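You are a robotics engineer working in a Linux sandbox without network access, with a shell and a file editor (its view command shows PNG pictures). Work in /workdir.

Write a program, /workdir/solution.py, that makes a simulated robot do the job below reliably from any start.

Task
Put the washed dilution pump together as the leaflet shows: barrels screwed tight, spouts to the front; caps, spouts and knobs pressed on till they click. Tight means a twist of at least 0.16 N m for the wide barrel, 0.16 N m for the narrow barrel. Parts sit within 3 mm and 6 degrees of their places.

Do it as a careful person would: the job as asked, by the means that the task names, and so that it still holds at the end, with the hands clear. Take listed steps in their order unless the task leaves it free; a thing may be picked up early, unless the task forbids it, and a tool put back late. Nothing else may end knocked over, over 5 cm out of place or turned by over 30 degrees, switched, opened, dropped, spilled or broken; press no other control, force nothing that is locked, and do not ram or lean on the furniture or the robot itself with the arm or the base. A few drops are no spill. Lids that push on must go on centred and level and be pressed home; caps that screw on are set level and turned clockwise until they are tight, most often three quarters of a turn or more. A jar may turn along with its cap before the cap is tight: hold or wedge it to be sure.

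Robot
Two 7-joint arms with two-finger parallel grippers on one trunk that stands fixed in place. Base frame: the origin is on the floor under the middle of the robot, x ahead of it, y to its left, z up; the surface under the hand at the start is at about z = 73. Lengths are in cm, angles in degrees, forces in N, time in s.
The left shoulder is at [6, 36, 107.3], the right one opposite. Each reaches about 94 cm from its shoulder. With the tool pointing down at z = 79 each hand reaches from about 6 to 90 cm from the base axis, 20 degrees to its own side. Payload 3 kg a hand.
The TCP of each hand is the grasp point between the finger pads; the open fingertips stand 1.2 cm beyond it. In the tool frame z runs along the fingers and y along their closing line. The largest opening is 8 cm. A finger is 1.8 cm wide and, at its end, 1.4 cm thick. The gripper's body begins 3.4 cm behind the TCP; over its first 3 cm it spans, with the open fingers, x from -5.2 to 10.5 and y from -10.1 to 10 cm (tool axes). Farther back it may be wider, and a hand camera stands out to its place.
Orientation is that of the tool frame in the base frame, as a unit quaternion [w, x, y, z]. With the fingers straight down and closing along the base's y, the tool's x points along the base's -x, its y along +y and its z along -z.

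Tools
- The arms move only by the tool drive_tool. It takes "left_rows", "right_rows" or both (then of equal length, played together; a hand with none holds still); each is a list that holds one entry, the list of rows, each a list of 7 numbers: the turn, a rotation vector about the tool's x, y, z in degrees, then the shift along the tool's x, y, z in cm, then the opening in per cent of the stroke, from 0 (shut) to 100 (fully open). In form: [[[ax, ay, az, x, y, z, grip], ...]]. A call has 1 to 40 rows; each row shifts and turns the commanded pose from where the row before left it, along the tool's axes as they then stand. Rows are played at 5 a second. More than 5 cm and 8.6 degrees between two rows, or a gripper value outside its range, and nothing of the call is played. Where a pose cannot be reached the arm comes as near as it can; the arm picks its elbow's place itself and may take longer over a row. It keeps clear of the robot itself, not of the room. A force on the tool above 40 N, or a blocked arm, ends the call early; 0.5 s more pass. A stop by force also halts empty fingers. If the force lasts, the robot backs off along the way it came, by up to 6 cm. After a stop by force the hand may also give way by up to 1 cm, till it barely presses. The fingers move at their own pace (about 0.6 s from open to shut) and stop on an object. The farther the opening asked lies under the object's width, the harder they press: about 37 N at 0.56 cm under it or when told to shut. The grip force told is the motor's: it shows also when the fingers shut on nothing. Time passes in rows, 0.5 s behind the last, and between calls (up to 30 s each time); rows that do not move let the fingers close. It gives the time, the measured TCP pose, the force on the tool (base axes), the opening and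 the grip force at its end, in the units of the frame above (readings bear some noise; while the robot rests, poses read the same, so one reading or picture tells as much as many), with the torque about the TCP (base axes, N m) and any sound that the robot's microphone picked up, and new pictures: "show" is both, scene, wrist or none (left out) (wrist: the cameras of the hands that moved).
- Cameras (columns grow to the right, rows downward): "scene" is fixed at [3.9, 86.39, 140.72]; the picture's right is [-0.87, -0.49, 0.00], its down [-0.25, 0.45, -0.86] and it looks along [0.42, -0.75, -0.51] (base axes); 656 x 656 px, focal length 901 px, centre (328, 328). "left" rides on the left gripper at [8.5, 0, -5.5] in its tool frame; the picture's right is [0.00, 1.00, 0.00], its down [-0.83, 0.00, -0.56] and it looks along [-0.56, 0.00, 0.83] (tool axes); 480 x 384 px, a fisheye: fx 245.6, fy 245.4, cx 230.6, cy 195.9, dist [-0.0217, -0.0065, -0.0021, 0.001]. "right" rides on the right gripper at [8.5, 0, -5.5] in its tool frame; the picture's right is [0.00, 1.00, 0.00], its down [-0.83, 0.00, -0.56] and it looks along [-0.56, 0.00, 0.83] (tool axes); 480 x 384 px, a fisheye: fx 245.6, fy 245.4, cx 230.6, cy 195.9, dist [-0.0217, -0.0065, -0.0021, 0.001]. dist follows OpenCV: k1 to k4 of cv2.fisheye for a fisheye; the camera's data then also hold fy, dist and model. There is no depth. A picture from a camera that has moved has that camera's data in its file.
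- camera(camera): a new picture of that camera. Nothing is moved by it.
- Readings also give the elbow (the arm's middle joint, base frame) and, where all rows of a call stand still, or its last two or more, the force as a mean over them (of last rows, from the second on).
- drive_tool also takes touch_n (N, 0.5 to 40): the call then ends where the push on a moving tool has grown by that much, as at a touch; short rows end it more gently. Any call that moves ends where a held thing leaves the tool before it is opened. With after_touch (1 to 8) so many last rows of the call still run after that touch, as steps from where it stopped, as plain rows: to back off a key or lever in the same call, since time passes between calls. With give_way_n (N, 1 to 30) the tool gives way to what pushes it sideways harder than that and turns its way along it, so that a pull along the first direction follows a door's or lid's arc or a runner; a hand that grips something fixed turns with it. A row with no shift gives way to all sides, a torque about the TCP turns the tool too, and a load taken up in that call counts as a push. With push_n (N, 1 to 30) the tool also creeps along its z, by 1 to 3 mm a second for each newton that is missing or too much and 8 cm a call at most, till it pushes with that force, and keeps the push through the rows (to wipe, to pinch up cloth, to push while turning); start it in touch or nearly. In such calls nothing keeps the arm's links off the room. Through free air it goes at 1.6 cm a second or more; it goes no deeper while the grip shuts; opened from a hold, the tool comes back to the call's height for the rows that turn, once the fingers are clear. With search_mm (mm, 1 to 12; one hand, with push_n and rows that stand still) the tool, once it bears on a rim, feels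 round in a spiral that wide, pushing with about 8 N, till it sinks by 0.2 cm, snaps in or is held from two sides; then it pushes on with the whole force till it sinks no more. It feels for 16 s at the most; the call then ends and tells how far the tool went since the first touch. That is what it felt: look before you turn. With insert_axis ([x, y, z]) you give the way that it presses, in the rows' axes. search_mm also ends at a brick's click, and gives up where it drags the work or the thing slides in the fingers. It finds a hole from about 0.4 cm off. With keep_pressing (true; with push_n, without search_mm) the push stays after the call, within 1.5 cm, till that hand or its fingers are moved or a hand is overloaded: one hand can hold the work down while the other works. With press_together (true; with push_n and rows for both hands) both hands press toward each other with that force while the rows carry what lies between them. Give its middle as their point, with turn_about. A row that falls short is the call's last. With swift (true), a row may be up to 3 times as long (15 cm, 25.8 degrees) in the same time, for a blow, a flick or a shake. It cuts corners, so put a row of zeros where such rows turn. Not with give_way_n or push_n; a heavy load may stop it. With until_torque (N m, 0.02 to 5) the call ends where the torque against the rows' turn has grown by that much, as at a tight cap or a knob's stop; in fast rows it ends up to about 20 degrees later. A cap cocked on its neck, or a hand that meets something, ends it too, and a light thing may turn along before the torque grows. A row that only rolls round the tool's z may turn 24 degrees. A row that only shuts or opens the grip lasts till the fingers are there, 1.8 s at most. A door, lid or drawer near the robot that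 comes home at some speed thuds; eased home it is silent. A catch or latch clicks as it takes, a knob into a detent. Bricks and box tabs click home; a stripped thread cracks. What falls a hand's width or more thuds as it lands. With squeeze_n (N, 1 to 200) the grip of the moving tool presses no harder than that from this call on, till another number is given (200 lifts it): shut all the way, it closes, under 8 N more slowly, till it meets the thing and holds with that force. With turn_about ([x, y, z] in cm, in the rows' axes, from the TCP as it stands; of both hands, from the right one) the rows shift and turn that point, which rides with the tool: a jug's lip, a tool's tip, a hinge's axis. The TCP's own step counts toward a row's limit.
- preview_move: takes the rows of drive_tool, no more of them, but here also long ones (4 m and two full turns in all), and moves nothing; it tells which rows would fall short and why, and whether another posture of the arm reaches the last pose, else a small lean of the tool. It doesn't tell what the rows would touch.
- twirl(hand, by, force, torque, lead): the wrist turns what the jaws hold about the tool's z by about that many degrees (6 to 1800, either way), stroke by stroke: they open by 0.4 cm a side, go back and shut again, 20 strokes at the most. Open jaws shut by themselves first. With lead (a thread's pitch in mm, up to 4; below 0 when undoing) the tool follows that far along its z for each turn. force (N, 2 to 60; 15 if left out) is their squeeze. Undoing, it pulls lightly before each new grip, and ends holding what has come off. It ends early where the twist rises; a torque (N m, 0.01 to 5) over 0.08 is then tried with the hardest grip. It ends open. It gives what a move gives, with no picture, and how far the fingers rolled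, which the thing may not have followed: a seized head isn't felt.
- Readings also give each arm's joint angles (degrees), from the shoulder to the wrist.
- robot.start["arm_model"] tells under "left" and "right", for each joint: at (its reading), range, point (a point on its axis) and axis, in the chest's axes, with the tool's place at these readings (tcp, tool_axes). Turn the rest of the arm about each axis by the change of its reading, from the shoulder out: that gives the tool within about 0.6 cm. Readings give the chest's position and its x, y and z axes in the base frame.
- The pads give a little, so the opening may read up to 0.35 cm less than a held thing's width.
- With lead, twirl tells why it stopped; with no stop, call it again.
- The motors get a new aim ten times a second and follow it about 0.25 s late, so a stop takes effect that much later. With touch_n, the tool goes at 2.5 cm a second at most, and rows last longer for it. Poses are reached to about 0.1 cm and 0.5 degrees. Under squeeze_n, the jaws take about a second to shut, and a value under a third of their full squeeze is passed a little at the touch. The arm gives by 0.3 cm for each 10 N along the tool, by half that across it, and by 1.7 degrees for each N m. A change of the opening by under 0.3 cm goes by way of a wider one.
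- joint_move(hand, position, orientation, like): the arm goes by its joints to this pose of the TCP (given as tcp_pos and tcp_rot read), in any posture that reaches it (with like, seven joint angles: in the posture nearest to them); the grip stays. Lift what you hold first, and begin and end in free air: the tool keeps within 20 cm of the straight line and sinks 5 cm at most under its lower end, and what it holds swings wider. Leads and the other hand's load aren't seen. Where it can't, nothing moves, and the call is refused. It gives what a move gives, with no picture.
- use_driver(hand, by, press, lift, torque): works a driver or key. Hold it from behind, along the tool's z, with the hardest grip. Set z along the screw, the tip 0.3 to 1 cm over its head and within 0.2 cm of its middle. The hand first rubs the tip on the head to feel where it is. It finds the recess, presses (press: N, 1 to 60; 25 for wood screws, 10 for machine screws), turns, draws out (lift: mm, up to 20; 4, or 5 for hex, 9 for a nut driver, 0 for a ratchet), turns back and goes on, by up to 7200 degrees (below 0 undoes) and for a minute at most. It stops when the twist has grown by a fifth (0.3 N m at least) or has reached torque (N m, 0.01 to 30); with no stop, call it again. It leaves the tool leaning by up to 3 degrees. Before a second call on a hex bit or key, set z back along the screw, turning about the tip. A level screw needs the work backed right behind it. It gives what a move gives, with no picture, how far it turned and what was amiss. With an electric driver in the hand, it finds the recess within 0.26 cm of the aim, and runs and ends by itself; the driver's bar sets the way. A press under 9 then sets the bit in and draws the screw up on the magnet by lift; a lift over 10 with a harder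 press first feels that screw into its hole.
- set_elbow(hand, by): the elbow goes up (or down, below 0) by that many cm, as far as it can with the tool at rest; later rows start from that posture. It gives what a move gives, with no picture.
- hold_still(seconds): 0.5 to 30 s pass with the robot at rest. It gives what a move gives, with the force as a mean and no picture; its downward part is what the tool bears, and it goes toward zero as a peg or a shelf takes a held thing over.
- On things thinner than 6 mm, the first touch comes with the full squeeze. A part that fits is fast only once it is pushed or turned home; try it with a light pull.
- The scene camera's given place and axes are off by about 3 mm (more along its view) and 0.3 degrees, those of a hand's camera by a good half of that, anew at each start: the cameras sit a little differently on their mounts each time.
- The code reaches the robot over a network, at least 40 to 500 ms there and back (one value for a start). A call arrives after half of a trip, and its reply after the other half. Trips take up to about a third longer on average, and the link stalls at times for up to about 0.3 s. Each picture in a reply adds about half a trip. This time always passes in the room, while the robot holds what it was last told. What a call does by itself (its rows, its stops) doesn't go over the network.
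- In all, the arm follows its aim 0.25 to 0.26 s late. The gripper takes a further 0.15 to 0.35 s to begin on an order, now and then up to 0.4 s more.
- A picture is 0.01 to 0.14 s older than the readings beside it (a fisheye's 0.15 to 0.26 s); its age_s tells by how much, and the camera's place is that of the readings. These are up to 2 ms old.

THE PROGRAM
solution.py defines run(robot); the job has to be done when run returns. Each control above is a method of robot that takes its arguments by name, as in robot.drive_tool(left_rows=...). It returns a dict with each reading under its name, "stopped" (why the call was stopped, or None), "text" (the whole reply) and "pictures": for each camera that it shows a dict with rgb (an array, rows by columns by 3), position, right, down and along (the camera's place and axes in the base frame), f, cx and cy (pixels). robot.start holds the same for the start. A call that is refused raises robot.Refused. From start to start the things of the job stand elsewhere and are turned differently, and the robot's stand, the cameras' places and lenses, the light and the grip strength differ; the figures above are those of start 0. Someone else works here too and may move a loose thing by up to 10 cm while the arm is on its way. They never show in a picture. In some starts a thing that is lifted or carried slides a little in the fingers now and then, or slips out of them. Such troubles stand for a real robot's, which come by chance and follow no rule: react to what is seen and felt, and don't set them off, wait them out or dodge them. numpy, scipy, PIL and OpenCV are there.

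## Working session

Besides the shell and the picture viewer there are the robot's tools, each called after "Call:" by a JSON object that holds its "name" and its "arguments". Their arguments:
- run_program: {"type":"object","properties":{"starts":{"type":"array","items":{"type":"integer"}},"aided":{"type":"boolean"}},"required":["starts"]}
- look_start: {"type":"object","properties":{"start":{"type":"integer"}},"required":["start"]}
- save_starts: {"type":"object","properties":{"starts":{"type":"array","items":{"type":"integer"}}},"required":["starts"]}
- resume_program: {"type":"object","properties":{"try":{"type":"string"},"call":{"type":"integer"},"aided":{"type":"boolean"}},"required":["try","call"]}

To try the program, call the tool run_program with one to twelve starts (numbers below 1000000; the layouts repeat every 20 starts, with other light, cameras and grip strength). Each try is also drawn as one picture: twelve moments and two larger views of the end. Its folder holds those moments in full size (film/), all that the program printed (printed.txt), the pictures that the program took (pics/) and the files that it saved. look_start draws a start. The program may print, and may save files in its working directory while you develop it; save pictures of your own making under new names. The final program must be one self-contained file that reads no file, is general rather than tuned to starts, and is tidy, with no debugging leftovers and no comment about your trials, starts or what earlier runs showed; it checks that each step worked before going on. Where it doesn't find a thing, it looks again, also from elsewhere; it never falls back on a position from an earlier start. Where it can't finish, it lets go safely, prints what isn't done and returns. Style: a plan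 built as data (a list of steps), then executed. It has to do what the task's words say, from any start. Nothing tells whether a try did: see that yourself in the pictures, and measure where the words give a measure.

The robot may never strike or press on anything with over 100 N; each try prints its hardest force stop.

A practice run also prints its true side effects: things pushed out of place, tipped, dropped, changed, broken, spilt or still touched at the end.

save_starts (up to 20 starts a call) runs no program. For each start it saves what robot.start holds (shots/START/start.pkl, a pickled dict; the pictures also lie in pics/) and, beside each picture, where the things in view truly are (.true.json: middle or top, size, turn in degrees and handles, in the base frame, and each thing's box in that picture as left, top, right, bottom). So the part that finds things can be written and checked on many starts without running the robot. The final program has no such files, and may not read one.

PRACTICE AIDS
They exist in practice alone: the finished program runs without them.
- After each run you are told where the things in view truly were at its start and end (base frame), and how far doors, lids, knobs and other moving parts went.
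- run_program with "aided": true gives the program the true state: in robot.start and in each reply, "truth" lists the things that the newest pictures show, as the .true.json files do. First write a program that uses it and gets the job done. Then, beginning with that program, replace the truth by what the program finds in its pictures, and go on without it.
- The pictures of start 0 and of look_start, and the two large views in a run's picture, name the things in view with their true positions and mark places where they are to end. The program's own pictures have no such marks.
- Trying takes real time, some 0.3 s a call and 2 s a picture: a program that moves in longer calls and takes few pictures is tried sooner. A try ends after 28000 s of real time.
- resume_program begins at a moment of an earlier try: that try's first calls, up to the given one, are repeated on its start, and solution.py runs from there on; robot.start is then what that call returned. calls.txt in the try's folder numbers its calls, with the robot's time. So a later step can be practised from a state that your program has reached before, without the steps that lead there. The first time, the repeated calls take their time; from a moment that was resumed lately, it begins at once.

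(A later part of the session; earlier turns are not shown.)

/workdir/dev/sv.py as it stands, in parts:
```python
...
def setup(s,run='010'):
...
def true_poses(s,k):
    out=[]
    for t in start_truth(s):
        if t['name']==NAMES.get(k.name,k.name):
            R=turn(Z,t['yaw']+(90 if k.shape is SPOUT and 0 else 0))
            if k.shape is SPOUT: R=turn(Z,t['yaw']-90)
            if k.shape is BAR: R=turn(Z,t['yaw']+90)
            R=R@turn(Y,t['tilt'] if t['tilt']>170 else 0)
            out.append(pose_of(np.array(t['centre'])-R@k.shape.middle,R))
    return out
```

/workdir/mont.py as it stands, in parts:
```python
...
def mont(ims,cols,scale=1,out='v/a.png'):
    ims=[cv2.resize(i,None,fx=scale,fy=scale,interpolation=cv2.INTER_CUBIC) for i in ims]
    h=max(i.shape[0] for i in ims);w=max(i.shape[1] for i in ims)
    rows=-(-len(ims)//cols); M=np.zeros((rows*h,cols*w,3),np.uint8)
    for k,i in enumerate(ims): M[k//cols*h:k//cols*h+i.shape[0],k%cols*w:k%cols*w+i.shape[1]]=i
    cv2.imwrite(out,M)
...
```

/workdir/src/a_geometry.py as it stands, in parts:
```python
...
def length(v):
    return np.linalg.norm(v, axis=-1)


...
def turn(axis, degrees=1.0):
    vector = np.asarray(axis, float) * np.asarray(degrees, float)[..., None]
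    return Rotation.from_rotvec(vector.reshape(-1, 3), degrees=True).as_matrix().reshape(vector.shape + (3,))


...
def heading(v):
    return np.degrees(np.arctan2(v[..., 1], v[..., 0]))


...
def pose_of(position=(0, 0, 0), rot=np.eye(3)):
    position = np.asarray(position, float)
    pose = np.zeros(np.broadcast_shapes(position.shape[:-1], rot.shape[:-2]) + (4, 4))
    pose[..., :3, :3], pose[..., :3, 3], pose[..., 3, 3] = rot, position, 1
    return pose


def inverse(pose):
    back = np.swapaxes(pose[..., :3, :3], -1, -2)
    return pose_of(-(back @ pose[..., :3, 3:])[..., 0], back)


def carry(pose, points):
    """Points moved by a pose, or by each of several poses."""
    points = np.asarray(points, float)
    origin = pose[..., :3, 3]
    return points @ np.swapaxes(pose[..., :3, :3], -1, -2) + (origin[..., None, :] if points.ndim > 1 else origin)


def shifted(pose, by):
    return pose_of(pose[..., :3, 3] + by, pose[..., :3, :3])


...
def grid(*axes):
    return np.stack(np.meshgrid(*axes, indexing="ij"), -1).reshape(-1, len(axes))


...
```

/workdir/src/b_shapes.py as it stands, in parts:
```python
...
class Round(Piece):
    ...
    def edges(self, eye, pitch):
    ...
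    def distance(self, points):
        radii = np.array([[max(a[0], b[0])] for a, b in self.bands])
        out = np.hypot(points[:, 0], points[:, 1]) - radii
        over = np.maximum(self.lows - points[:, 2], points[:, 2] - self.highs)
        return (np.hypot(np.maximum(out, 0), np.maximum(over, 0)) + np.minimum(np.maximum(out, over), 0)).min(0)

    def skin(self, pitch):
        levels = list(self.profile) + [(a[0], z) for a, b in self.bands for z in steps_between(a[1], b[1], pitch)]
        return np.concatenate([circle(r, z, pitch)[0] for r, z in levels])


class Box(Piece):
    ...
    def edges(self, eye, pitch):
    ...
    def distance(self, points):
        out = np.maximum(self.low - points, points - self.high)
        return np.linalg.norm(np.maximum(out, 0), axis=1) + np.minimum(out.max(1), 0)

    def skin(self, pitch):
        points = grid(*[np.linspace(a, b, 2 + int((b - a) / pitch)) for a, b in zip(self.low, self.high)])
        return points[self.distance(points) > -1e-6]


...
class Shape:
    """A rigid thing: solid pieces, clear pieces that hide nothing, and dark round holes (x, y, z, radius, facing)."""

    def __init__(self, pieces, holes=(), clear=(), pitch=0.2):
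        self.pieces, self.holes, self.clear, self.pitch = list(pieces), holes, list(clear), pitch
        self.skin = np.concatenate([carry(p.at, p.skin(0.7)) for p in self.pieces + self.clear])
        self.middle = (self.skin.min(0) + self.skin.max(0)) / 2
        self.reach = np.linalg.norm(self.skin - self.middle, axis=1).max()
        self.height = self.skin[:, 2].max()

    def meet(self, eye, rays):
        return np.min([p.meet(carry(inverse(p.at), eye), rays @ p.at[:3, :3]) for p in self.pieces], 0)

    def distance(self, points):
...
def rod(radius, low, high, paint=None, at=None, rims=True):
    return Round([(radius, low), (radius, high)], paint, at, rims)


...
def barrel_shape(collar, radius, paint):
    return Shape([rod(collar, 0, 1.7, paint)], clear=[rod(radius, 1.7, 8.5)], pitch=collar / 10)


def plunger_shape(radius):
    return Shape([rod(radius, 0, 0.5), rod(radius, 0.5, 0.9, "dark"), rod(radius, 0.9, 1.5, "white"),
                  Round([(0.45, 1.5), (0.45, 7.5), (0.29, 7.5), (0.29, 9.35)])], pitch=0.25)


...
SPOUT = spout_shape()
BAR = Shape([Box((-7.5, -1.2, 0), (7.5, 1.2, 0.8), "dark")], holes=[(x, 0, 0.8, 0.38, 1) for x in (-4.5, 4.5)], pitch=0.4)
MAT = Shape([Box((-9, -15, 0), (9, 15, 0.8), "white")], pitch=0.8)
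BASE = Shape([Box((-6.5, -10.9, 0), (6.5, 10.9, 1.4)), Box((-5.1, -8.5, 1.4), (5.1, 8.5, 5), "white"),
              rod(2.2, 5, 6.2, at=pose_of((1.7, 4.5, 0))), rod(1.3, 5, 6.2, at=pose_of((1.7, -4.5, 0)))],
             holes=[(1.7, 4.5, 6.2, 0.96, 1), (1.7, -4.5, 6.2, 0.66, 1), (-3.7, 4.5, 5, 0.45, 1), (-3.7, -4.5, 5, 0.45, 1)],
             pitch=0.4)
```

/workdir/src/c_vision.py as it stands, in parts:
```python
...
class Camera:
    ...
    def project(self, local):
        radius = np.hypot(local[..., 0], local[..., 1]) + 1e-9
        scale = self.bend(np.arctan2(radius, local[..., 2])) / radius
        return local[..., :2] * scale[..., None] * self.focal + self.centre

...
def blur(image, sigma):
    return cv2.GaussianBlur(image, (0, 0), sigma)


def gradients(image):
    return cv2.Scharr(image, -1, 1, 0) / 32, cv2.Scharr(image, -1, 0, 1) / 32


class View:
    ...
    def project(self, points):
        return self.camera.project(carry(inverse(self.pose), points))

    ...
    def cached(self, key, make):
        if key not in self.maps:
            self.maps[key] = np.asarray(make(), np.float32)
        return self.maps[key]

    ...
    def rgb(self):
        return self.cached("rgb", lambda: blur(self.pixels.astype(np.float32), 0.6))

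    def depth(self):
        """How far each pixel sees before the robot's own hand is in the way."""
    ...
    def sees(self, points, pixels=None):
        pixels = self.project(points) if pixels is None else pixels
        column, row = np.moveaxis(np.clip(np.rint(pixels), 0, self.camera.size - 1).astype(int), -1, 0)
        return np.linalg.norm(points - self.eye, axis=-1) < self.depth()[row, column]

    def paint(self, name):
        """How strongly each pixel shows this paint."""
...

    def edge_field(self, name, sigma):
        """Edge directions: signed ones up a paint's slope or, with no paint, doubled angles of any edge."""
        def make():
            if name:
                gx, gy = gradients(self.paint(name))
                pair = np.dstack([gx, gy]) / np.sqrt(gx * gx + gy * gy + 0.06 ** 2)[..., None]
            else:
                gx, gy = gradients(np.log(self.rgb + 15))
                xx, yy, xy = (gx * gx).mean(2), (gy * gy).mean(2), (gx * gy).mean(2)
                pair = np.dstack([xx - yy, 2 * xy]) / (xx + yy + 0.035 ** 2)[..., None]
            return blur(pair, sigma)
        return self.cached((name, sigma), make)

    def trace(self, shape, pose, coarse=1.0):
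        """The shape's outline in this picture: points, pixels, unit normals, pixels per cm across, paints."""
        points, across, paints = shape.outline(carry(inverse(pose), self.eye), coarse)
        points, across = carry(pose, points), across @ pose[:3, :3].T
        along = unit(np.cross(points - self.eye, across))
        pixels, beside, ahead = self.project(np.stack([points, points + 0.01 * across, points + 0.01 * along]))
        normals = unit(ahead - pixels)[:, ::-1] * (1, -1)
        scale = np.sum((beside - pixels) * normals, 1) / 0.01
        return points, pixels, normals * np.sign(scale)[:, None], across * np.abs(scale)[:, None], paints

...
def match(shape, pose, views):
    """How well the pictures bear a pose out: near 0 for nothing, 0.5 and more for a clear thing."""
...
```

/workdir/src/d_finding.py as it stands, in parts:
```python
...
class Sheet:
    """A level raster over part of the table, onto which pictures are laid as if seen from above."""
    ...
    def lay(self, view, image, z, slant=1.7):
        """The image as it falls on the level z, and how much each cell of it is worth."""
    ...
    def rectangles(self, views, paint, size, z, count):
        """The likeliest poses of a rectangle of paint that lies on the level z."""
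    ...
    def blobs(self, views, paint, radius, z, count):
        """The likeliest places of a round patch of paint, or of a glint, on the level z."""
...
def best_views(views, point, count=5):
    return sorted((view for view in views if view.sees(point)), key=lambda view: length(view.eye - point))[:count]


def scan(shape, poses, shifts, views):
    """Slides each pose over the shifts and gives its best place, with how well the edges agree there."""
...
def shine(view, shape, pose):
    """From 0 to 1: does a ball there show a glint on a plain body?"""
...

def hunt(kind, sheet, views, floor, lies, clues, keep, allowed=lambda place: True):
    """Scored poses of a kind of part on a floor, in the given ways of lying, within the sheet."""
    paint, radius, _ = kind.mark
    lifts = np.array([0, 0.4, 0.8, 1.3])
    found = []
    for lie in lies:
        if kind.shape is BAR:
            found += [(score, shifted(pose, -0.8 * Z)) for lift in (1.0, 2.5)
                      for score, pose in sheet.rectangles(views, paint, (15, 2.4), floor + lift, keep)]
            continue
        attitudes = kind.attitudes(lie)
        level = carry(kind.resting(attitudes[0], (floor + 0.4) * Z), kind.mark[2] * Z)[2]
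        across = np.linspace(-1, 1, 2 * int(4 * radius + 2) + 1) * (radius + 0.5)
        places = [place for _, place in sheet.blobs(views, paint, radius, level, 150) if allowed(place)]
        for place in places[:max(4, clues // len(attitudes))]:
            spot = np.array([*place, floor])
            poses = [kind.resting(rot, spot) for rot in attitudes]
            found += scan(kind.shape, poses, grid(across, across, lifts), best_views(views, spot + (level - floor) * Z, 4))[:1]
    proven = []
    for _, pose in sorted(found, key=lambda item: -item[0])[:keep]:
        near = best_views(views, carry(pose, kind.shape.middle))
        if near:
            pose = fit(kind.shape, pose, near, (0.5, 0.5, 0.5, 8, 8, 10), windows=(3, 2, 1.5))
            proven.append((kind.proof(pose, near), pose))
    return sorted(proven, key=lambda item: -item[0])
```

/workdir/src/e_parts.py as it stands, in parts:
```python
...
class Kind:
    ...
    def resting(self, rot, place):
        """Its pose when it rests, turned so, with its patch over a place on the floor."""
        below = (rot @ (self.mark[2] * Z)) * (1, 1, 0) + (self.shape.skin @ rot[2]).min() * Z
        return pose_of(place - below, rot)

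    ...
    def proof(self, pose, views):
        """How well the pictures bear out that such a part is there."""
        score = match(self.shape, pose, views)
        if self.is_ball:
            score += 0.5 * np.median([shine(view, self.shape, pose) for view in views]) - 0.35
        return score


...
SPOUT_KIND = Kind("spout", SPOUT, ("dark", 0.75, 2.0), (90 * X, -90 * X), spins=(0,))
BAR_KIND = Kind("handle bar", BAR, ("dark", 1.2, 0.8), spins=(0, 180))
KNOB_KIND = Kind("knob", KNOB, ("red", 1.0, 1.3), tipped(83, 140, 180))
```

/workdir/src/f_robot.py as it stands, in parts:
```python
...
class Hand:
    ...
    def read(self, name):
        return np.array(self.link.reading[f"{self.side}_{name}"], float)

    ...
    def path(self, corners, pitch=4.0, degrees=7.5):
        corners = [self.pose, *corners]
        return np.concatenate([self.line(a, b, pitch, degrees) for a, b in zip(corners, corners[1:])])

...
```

View /workdir/v/a.png

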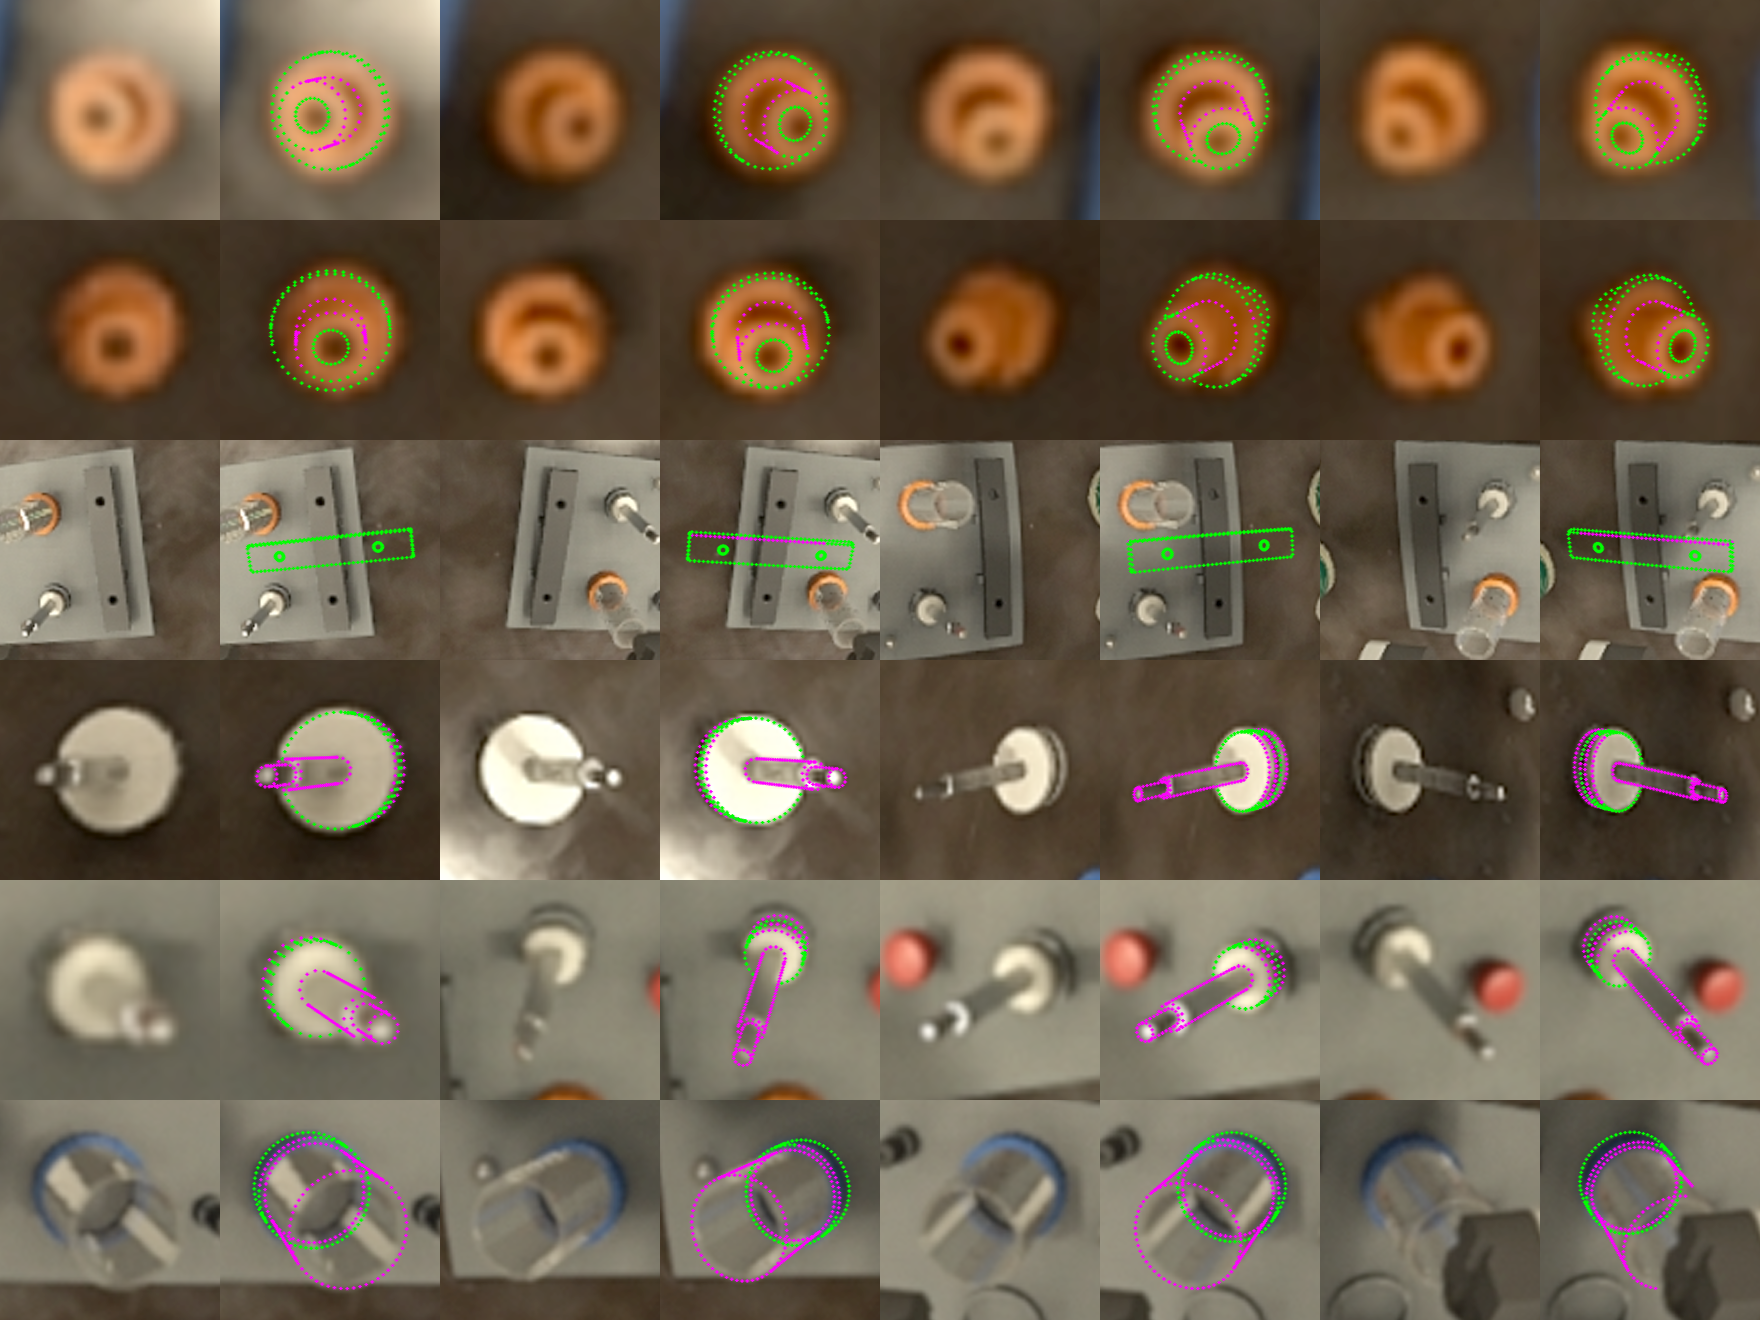

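```bash
cd /workdir && python3 - <<'EOF'
s=open('src/b_shapes.py').read()
s=s.replace('''    """A rigid thing: solid pieces, clear pieces that hide nothing, and dark round holes (x, y, z, radius, facing)."""

    def __init__(self, pieces, holes=(), clear=(), pitch=0.2):
        self.pieces, self.holes, self.clear, self.pitch = list(pieces), holes, list(clear), pitch
''','''    """A rigid thing: solid pieces, and dark round holes (x, y, z, radius, facing)."""

    def __init__(self, pieces, holes=(), pitch=0.2):
        self.pieces, self.holes, self.pitch = list(pieces), holes, pitch
''').replace('self.pieces + self.clear','self.pieces')
s=s.replace('Shape([rod(collar, 0, 1.7, paint)], clear=[rod(radius, 1.7, 8.5)], pitch=collar / 10)','Shape([rod(collar, 0, 1.7, paint), rod(radius, 1.7, 8.5)], pitch=collar / 10)')
s=s.replace('''[rod(radius, 0, 0.5), rod(radius, 0.5, 0.9, "dark"), rod(radius, 0.9, 1.5, "white"),''','''[rod(radius, 0, 0.9, rims=False), rod(radius, 0.9, 1.5, "white"),''')
open('src/b_shapes.py','w').write(s)
s=open('src/c_vision.py').read()
i=s.index('    def edge_field'); j=s.index('    def trace')
s=s[:i]+'''    def edges(self):
        """Doubled-angle direction and strength, from 0 to 1, of the edge at each pixel."""
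        def make():
            gx, gy = np.array(gradients(self.rgb)) / (blur(self.rgb.mean(2), 2) + 15)[..., None]
            xx, yy, xy = (gx * gx).mean(2), (gy * gy).mean(2), (gx * gy).mean(2)
            return np.dstack([xx - yy, 2 * xy, xx + yy]) / (xx + yy + 0.035 ** 2)[..., None]
        return self.cached("edges", make)

    def edge_field(self, name, sigma):
        """Edge directions: signed ones up a paint's slope or, with no paint, doubled angles of any edge."""
        def make():
            if not name:
                return blur(self.edges()[..., :2], sigma)
            gx, gy = gradients(blur(self.paint(name), 1.0))
            return blur(np.dstack([gx, gy]) * (self.edges()[..., 2] / np.sqrt(gx * gx + gy * gy + 0.025 ** 2))[..., None], sigma)
        return self.cached((name, sigma), make)

'''+s[j:]
open('src/c_vision.py','w').write(s)
s=open('dev/sv.py').read().replace("            if k.shape is BAR: R=turn(Z,t['yaw']+90)\n","")
open('dev/sv.py','w').write(s)
EOF
cat > t.py <<'EOF'
import sys; sys.path.insert(0,'dev')
from sv import *
sh=Sheet((18,-55),(102,58))
for s in (0,2,8,18):
    vs,B=setup(s); print(s)
    print({k.name:[round(match(k.shape,P,best_views(vs,P[:3,3])),2).item() for P in true_poses(s,k)] for k in kinds})
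    print(true_poses(s,BAR_KIND)[0][:3,3],[(round(a,2),p[:3,3],heading(p[:3,0]).round()) for a,p in sh.rectangles(vs,'dark',(15,2.4),75.5,4)])
    P=true_poses(s,SMALL_BALL)[0]; print([shine(v,SMALL_BALL.shape,P).round(2).item() for v in best_views(vs,P[:3,3])])
EOF
python3 t.py
```

```text
0
{'large ball': [0.73], 'small ball': [0.26], 'blue cage': [0.71], 'orange cage': [0.68], 'wide barrel': [0.57], 'narrow barrel': [0.59], 'wide plunger': [0.66], 'narrow plunger': [0.49], 'blue cap': [0.89], 'orange cap': [0.86], 'spout': [0.5, 0.51], 'handle bar': [0.4], 'knob': [0.73, 0.88]}
[ 71.7 -24.3  74.8] [(0.86, array([65.62, 25.62, 75.5 ]), np.float64(93.0)), (0.83, array([61.62, -7.88, 75.5 ]), np.float64(90.0)), (0.78, array([78.38, 19.62, 75.5 ]), np.float64(3.0)), (0.77, array([55.62,  6.38, 75.5 ]), np.float64(0.0))]
[0.5899999737739563, 1.0, 0.8700000047683716, 1.0, 0.75]
2
{'large ball': [0.37], 'small ball': [0.7], 'blue cage': [0.68], 'orange cage': [0.44], 'wide barrel': [0.52], 'narrow barrel': [0.6], 'wide plunger': [0.12], 'narrow plunger': [0.5], 'blue cap': [0.92], 'orange cap': [0.77], 'spout': [0.51, 0.4], 'handle bar': [0.35], 'knob': [0.86, 0.86]}
[ 77.5 -19.8  74.8] [(0.89, array([70.62, 30.12, 75.5 ]), np.float64(93.0)), (0.86, array([66.62, -4.38, 75.5 ]), np.float64(90.0)), (0.81, array([58.88, 11.12, 75.5 ]), np.float64(0.0)), (0.8, array([81.62, 24.12, 75.5 ]), np.float64(3.0))]
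[0.9200000166893005, 1.0, 0.5, 0.9200000166893005, 0.5400000214576721]
8
{'large ball': [0.52], 'small ball': [0.48], 'blue cage': [0.6], 'orange cage': [0.44], 'wide barrel': [0.59], 'narrow barrel': [0.63], 'wide plunger': [0.62], 'narrow plunger': [0.5], 'blue cap': [0.88], 'orange cap': [0.73], 'spout': [0.49, 0.51], 'handle bar': [0.36], 'knob': [0.85, 0.79]}
[ 72.5 -24.8  74.8] [(0.86, array([65.38, 28.88, 75.5 ]), np.float64(93.0)), (0.8, array([60.62, -5.62, 75.5 ]), np.float64(90.0)), (0.8, array([55.38,  6.12, 75.5 ]), np.float64(6.0)), (0.75, array([ 82.88, -19.38,  75.5 ]), np.float64(90.0))]
[1.0, 0.9100000262260437, 0.699999988079071, 0.23999999463558197, 0.8700000047683716]
18
{'large ball': [0.75], 'small ball': [0.44], 'blue cage': [0.66], 'orange cage': [0.51], 'wide barrel': [0.55], 'narrow barrel': [0.54], 'wide plunger': [0.24], 'narrow plunger': [0.41], 'blue cap': [0.86], 'orange cap': [0.8], 'spout': [0.46, 0.49], 'handle bar': [0.13], 'knob': [0.73, 0.76]}
[62.5 29.8 74.8] [(0.9, array([73.38, 13.38, 75.5 ]), np.float64(90.0)), (0.85, array([ 69.62, -22.12,  75.5 ]), np.float64(96.0)), (0.8, array([52.62, 18.38, 75.5 ]), np.float64(90.0)), (0.79, array([52.12, 12.12, 75.5 ]), np.float64(84.0))]
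[0.6499999761581421, 1.0, 0.7599999904632568, 0.9700000286102295, 0.7300000190734863]
```

```bash
cd /workdir && python3 - <<'EOF'
s=open('src/b_shapes.py').read()
s=s.replace('Box((-7.5, -1.2, 0), (7.5, 1.2, 0.8), "dark")','Box((-7.5, -1.2, 0), (7.5, 1.2, 0.8))')
open('src/b_shapes.py','w').write(s)
s=open('src/d_finding.py').read()
i=s.index('def hunt')
s=s[:i]+'''def hunt(kind, sheet, views, floor, lies, allowed, clues=40, keep=6):
    """Scored poses of a kind of part that rests, in one of the given ways, on a floor within the sheet."""
    paint, radius, _ = kind.mark
    lifts = np.array([0, 0.4, 0.8, 1.3])
    across = np.linspace(-1, 1, 2 * int(4 * radius + 2) + 1) * (radius + 0.5)
    found = []
    for lie in lies:
        attitudes = kind.attitudes(lie)
        level = carry(kind.resting(attitudes[0], (floor + 0.4) * Z), kind.mark[2] * Z)[2]
        levels = (level, level + 1.4) if kind.shape is BAR else (level,)
        spots = [np.array([*place, z]) for z in levels for _, place in sheet.blobs(views, paint, radius, z, 150)]
        spots = [spot for spot in spots if allowed(spot)]
        if kind.shape is BAR:
            guesses = [[pose_of((a + b) / 2 - 1.2 * Z, turn(Z, heading(a - b)))] for a, b in itertools.combinations(spots, 2)
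                       if a[2] == b[2] and abs(length(a - b) - 9) < 0.5]
        else:
            guesses = [[kind.resting(rot, spot + (floor - level) * Z) for rot in attitudes]
                       for spot in spots[:max(4, clues // len(attitudes))]]
        for poses in guesses[:4 * clues]:
            near = best_views(views, carry(poses[0], kind.shape.middle), 4)
            found += scan(kind.shape, poses, grid(across, across, lifts), near)[:1]
    proven = []
    for _, pose in sorted(found, key=lambda item: -item[0])[:keep]:
        near = best_views(views, carry(pose, kind.shape.middle))
        if near:
            pose = fit(kind.shape, pose, near, (0.3, 0.3, 0.3, 5, 5, 10), windows=(3, 2, 1.5))
            proven.append((kind.proof(pose, near), pose))
    return sorted(proven, key=lambda item: -item[0])


def open_ground(view):
    """The pixels that show wide, plain, dull surfaces: there, nothing stands in the way."""
    def make():
        plain = (blur(view.edges()[..., 2], 1.0) < 0.35) & (view.depth() > 100)
        labels, count = ndimage.label(ndimage.binary_opening(plain, np.ones((3, 3))))
        index = np.arange(count + 1)
        light = view.rgb.mean(2)
        wide = np.bincount(labels.ravel()) > 500
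        dull = ndimage.mean(light, labels, index) < 170
        return ndimage.binary_dilation((wide & dull & (index > 0))[labels])
    return view.cached("ground", make)


def silhouette(view, solids):
    """The pixels that known things cover."""
    mask = np.zeros(view.pixels.shape[:2], np.uint8)
    for shape, pose in solids:
        for piece in shape.pieces:
            points = carry(pose @ piece.at, piece.skin(1.0))
            if view.sees(points).any():
                cv2.fillConvexPoly(mask, cv2.convexHull(np.rint(view.project(points)).astype(np.int32)), 1)
    return cv2.dilate(mask, np.ones((7, 7), np.uint8)).astype(np.float32)


def carve(sheet, views, solids, table):
    """How high unknown things stand over each cell: no view finds open ground behind them."""
    votes = {}
    for view in views:
        known = silhouette(view, solids)
        votes[view] = np.dstack([(1 - open_ground(view)) * (1 - known), 1 - 0.7 * known])
    heights = None
    for z in table + np.concatenate([np.arange(0.5, 6, 0.5), np.arange(6, 30)]):
        against, voters = np.float32(0), np.float32(0.15)
        for view in views:
            laid, worth = sheet.lay(view, votes[view], z, slant=4)
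            against, voters = against + laid[..., 0] * worth, voters + laid[..., 1] * worth
        filled = (against > 0.72 * voters) & (against > 1.2)
        heights = np.where(filled, z, table if heights is None else heights)
    return heights

'''
open('src/d_finding.py','w').write(s)
s=open('src/e_parts.py').read()
s=s.replace('("dark", 1.2, 0.8)','("dark", 0.4, 0.8)')
open('src/e_parts.py','w').write(s)
EOF
cat > t.py <<'EOF'
import sys; sys.path.insert(0,'dev')
from sv import *
ims=[]
for s in (0,2,8,18):
    vs,B=setup(s); print(s); t=time.time()
    sh=Sheet((18,-55),(102,58))
    F=hunt(BAR_KIND,sh,vs,73,[0*Z],lambda p:BASE.distance(carry(inverse(B),[p]))[0]>.3); print(time.time()-t,[(round(a,2),p[:3,3]) for a,p in F[:3]])
    mats=[(MAT,fit(MAT,shifted(P,-.8*Z),vs,LEVEL)) for a,P in sh.rectangles(vs,'white',(18,30),73.8,2)]
    solids=[(BASE,B)]+[(k.shape,P) for k in kinds for P in true_poses(s,k)]
    sh=Sheet((10,-62),(108,62),.5); t=time.time()
    H=carve(sh,vs,solids,73); print(time.time()-t)
    im=cv2.applyColorMap((np.sqrt((H-73)/30)*255).astype(np.uint8)[::-1,::-1].copy(),cv2.COLORMAP_TURBO); ims.append(cv2.resize(im,None,fx=3,fy=3,interpolation=0))
    if s==8: g=[(v.pixels[...,::-1]*(1-.6*open_ground(v)[...,None]*(1,0,1))).astype(np.uint8) for v in vs[4:8]]
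mont(ims,2); mont(g,2,1.5,'v/b.png')
EOF
python3 t.py
```

```text
0
3.914620876312256 [(np.float64(0.71), array([ 71.69, -24.21,  74.81])), (np.float64(0.5), array([ 17.43, -35.29,  73.28])), (np.float64(0.47), array([ 17.36, -13.22,  73.25]))]
1.967085361480713
2
3.31223201751709 [(np.float64(0.63), array([ 77.45, -19.82,  74.73])), (np.float64(0.49), array([ 17.18, -35.29,  72.85])), (np.float64(0.46), array([ 17.92, -33.13,  74.6 ]))]
1.9770715236663818
8
3.105724334716797 [(np.float64(0.69), array([ 72.47, -24.69,  74.77])), (np.float64(0.49), array([17.11, 28.57, 72.79])), (np.float64(0.49), array([ 17.15, -29.88,  72.85]))]
1.9331450462341309
18
3.6200523376464844 [(np.float64(0.68), array([62.63, 29.69, 74.46])), (np.float64(0.39), array([ 69.81, -19.05,  72.89])), (np.float64(0.34), array([76.79, 12.48, 75.16]))]
1.8898332118988037
```

View /workdir/v/a.png

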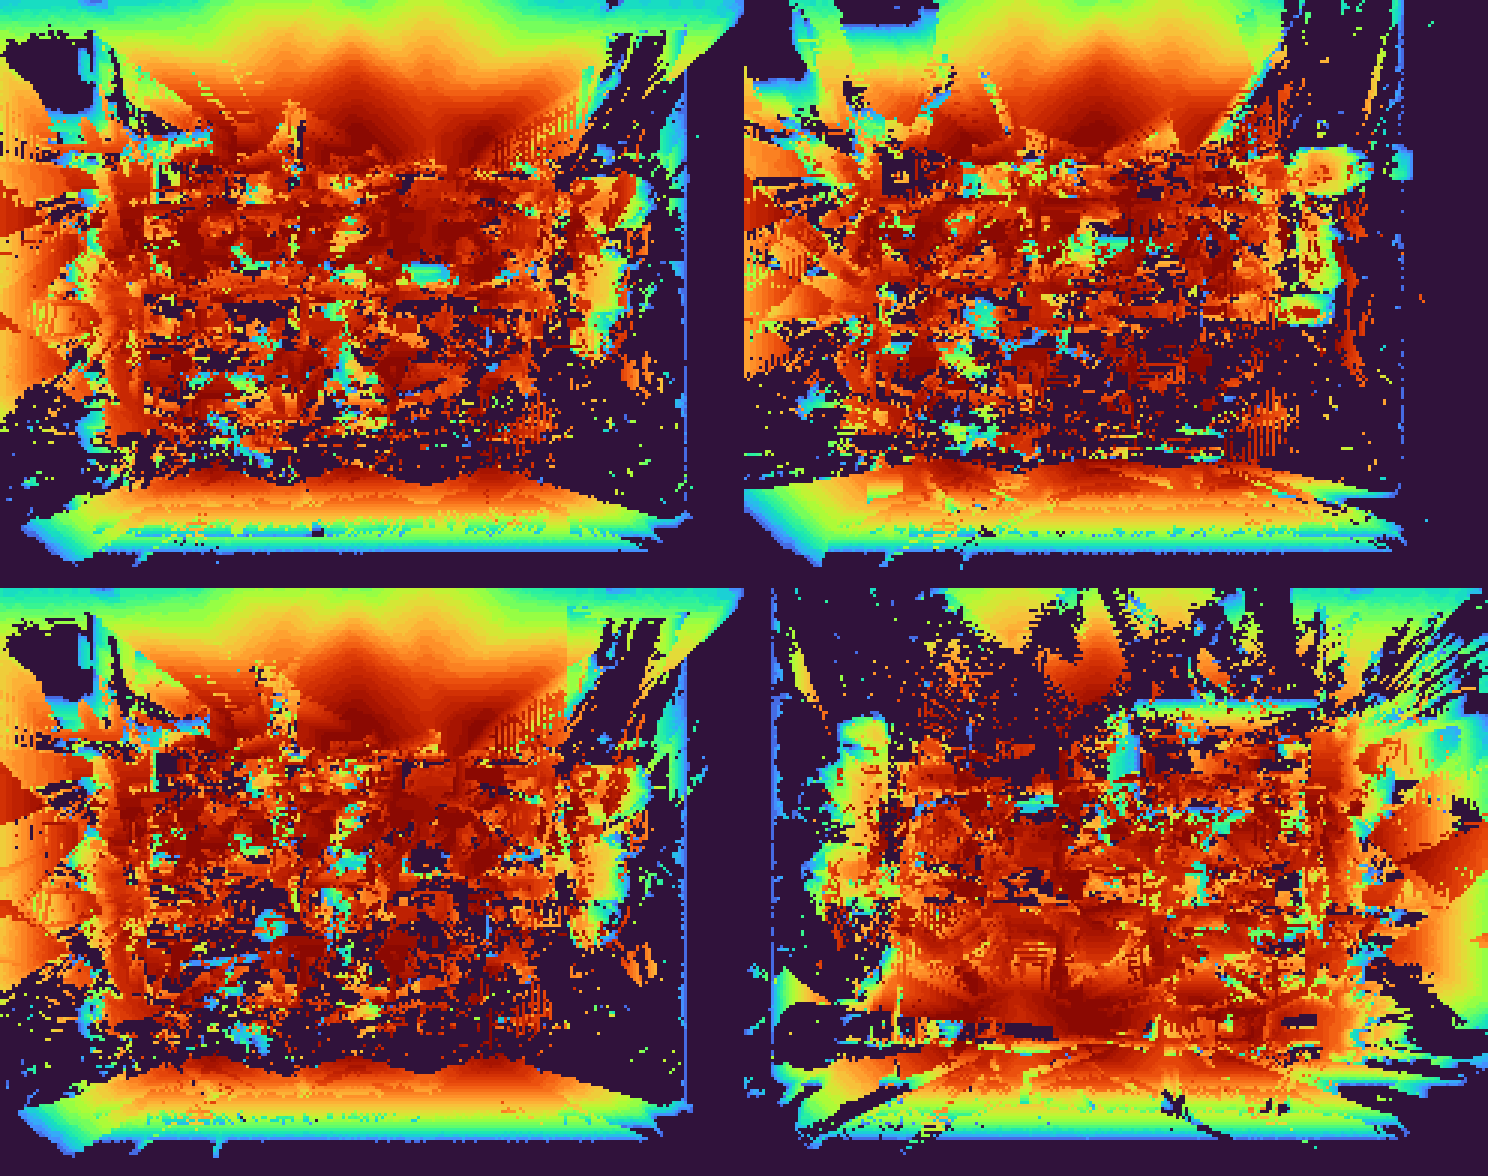

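View /workdir/v/b.png

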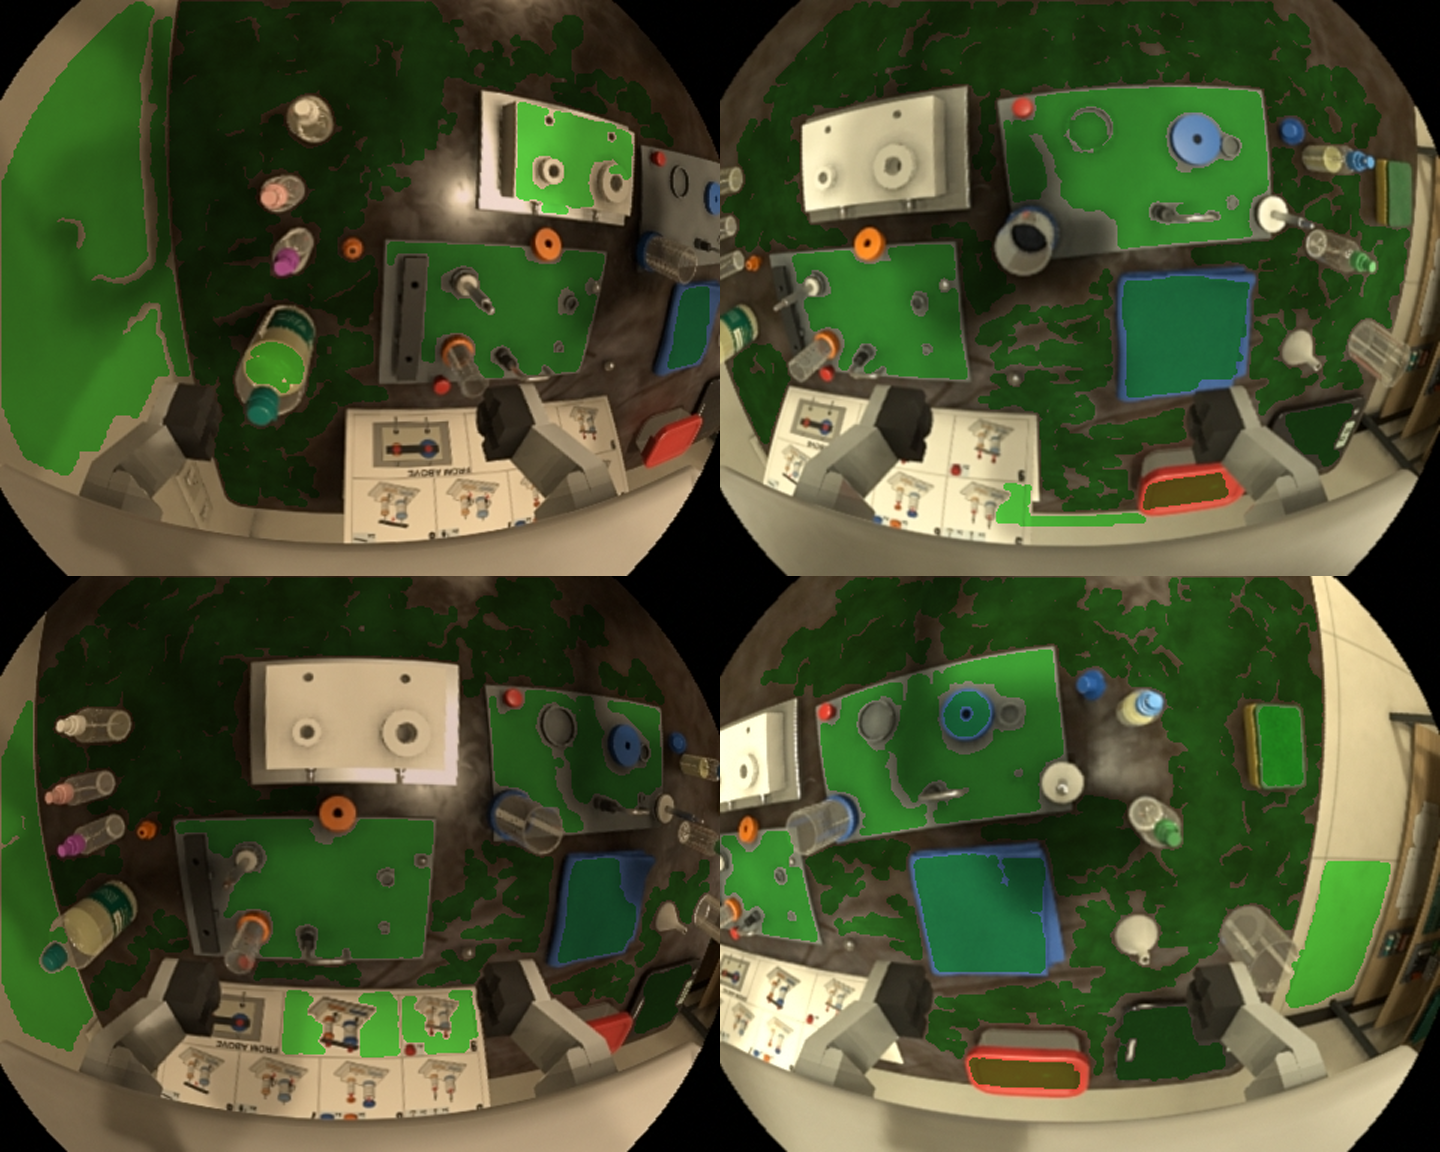

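```bash
cd /workdir && python3 - <<'EOF'
s=open('src/d_finding.py').read()
i=s.index('def open_ground'); j=s.index('def silhouette')
s=s[:i]+'''def open_ground(view):
    """The pixels that show wide, plain, dull surfaces: there, nothing stands in the way."""
    def make():
        light = view.rgb.mean(2)
        detail = length(view.rgb - blur(view.rgb, 2.0)) / (blur(light, 3.0) + 15)
        plain = (blur(detail, 1.0) < 0.075) & (view.depth() > 100)
        labels, count = ndimage.label(ndimage.binary_opening(plain, np.ones((3, 3))))
        index = np.arange(count + 1)
        wide = np.bincount(labels.ravel()) > 400
        dull = ndimage.mean(light, labels, index) < 4.2 * np.percentile(light[view.depth() > 100], 25)
        return ndimage.binary_dilation((wide & dull & (index > 0))[labels], iterations=2)
    return view.cached("ground", make)


'''+s[j:]
i=s.index('def carve')
s=s[:i]+'''def carve(sheet, views, solids, table):
    """How high unknown things stand over each cell: up to there, the views find no open ground behind it."""
    votes = {}
    for view in views:
        known = silhouette(view, solids)
        votes[view] = (1 - known) * (1 - 4 * open_ground(view)) - 0.3 * known
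    heights = evidence = best = np.float32(0)
    for z in np.concatenate([np.arange(0.5, 6, 0.5), np.arange(6, 30)]):
        for view in views:
            laid, worth = sheet.lay(view, votes[view], table + z, slant=4)
            evidence = evidence + laid * worth
        evidence = evidence - 0.7
        heights, best = np.where(evidence > best, z, heights), np.maximum(evidence, best)
    return table + heights

'''
open('src/d_finding.py','w').write(s)
s=open('t.py').read()
s=s.replace("    F=hunt","    #F=hunt")
open('t.py','w').write(s)
EOF
python3 t.py
```

```text
0
2.1948490142822266
2
1.7931420803070068
8
2.0732898712158203
18
1.9872016906738281
```

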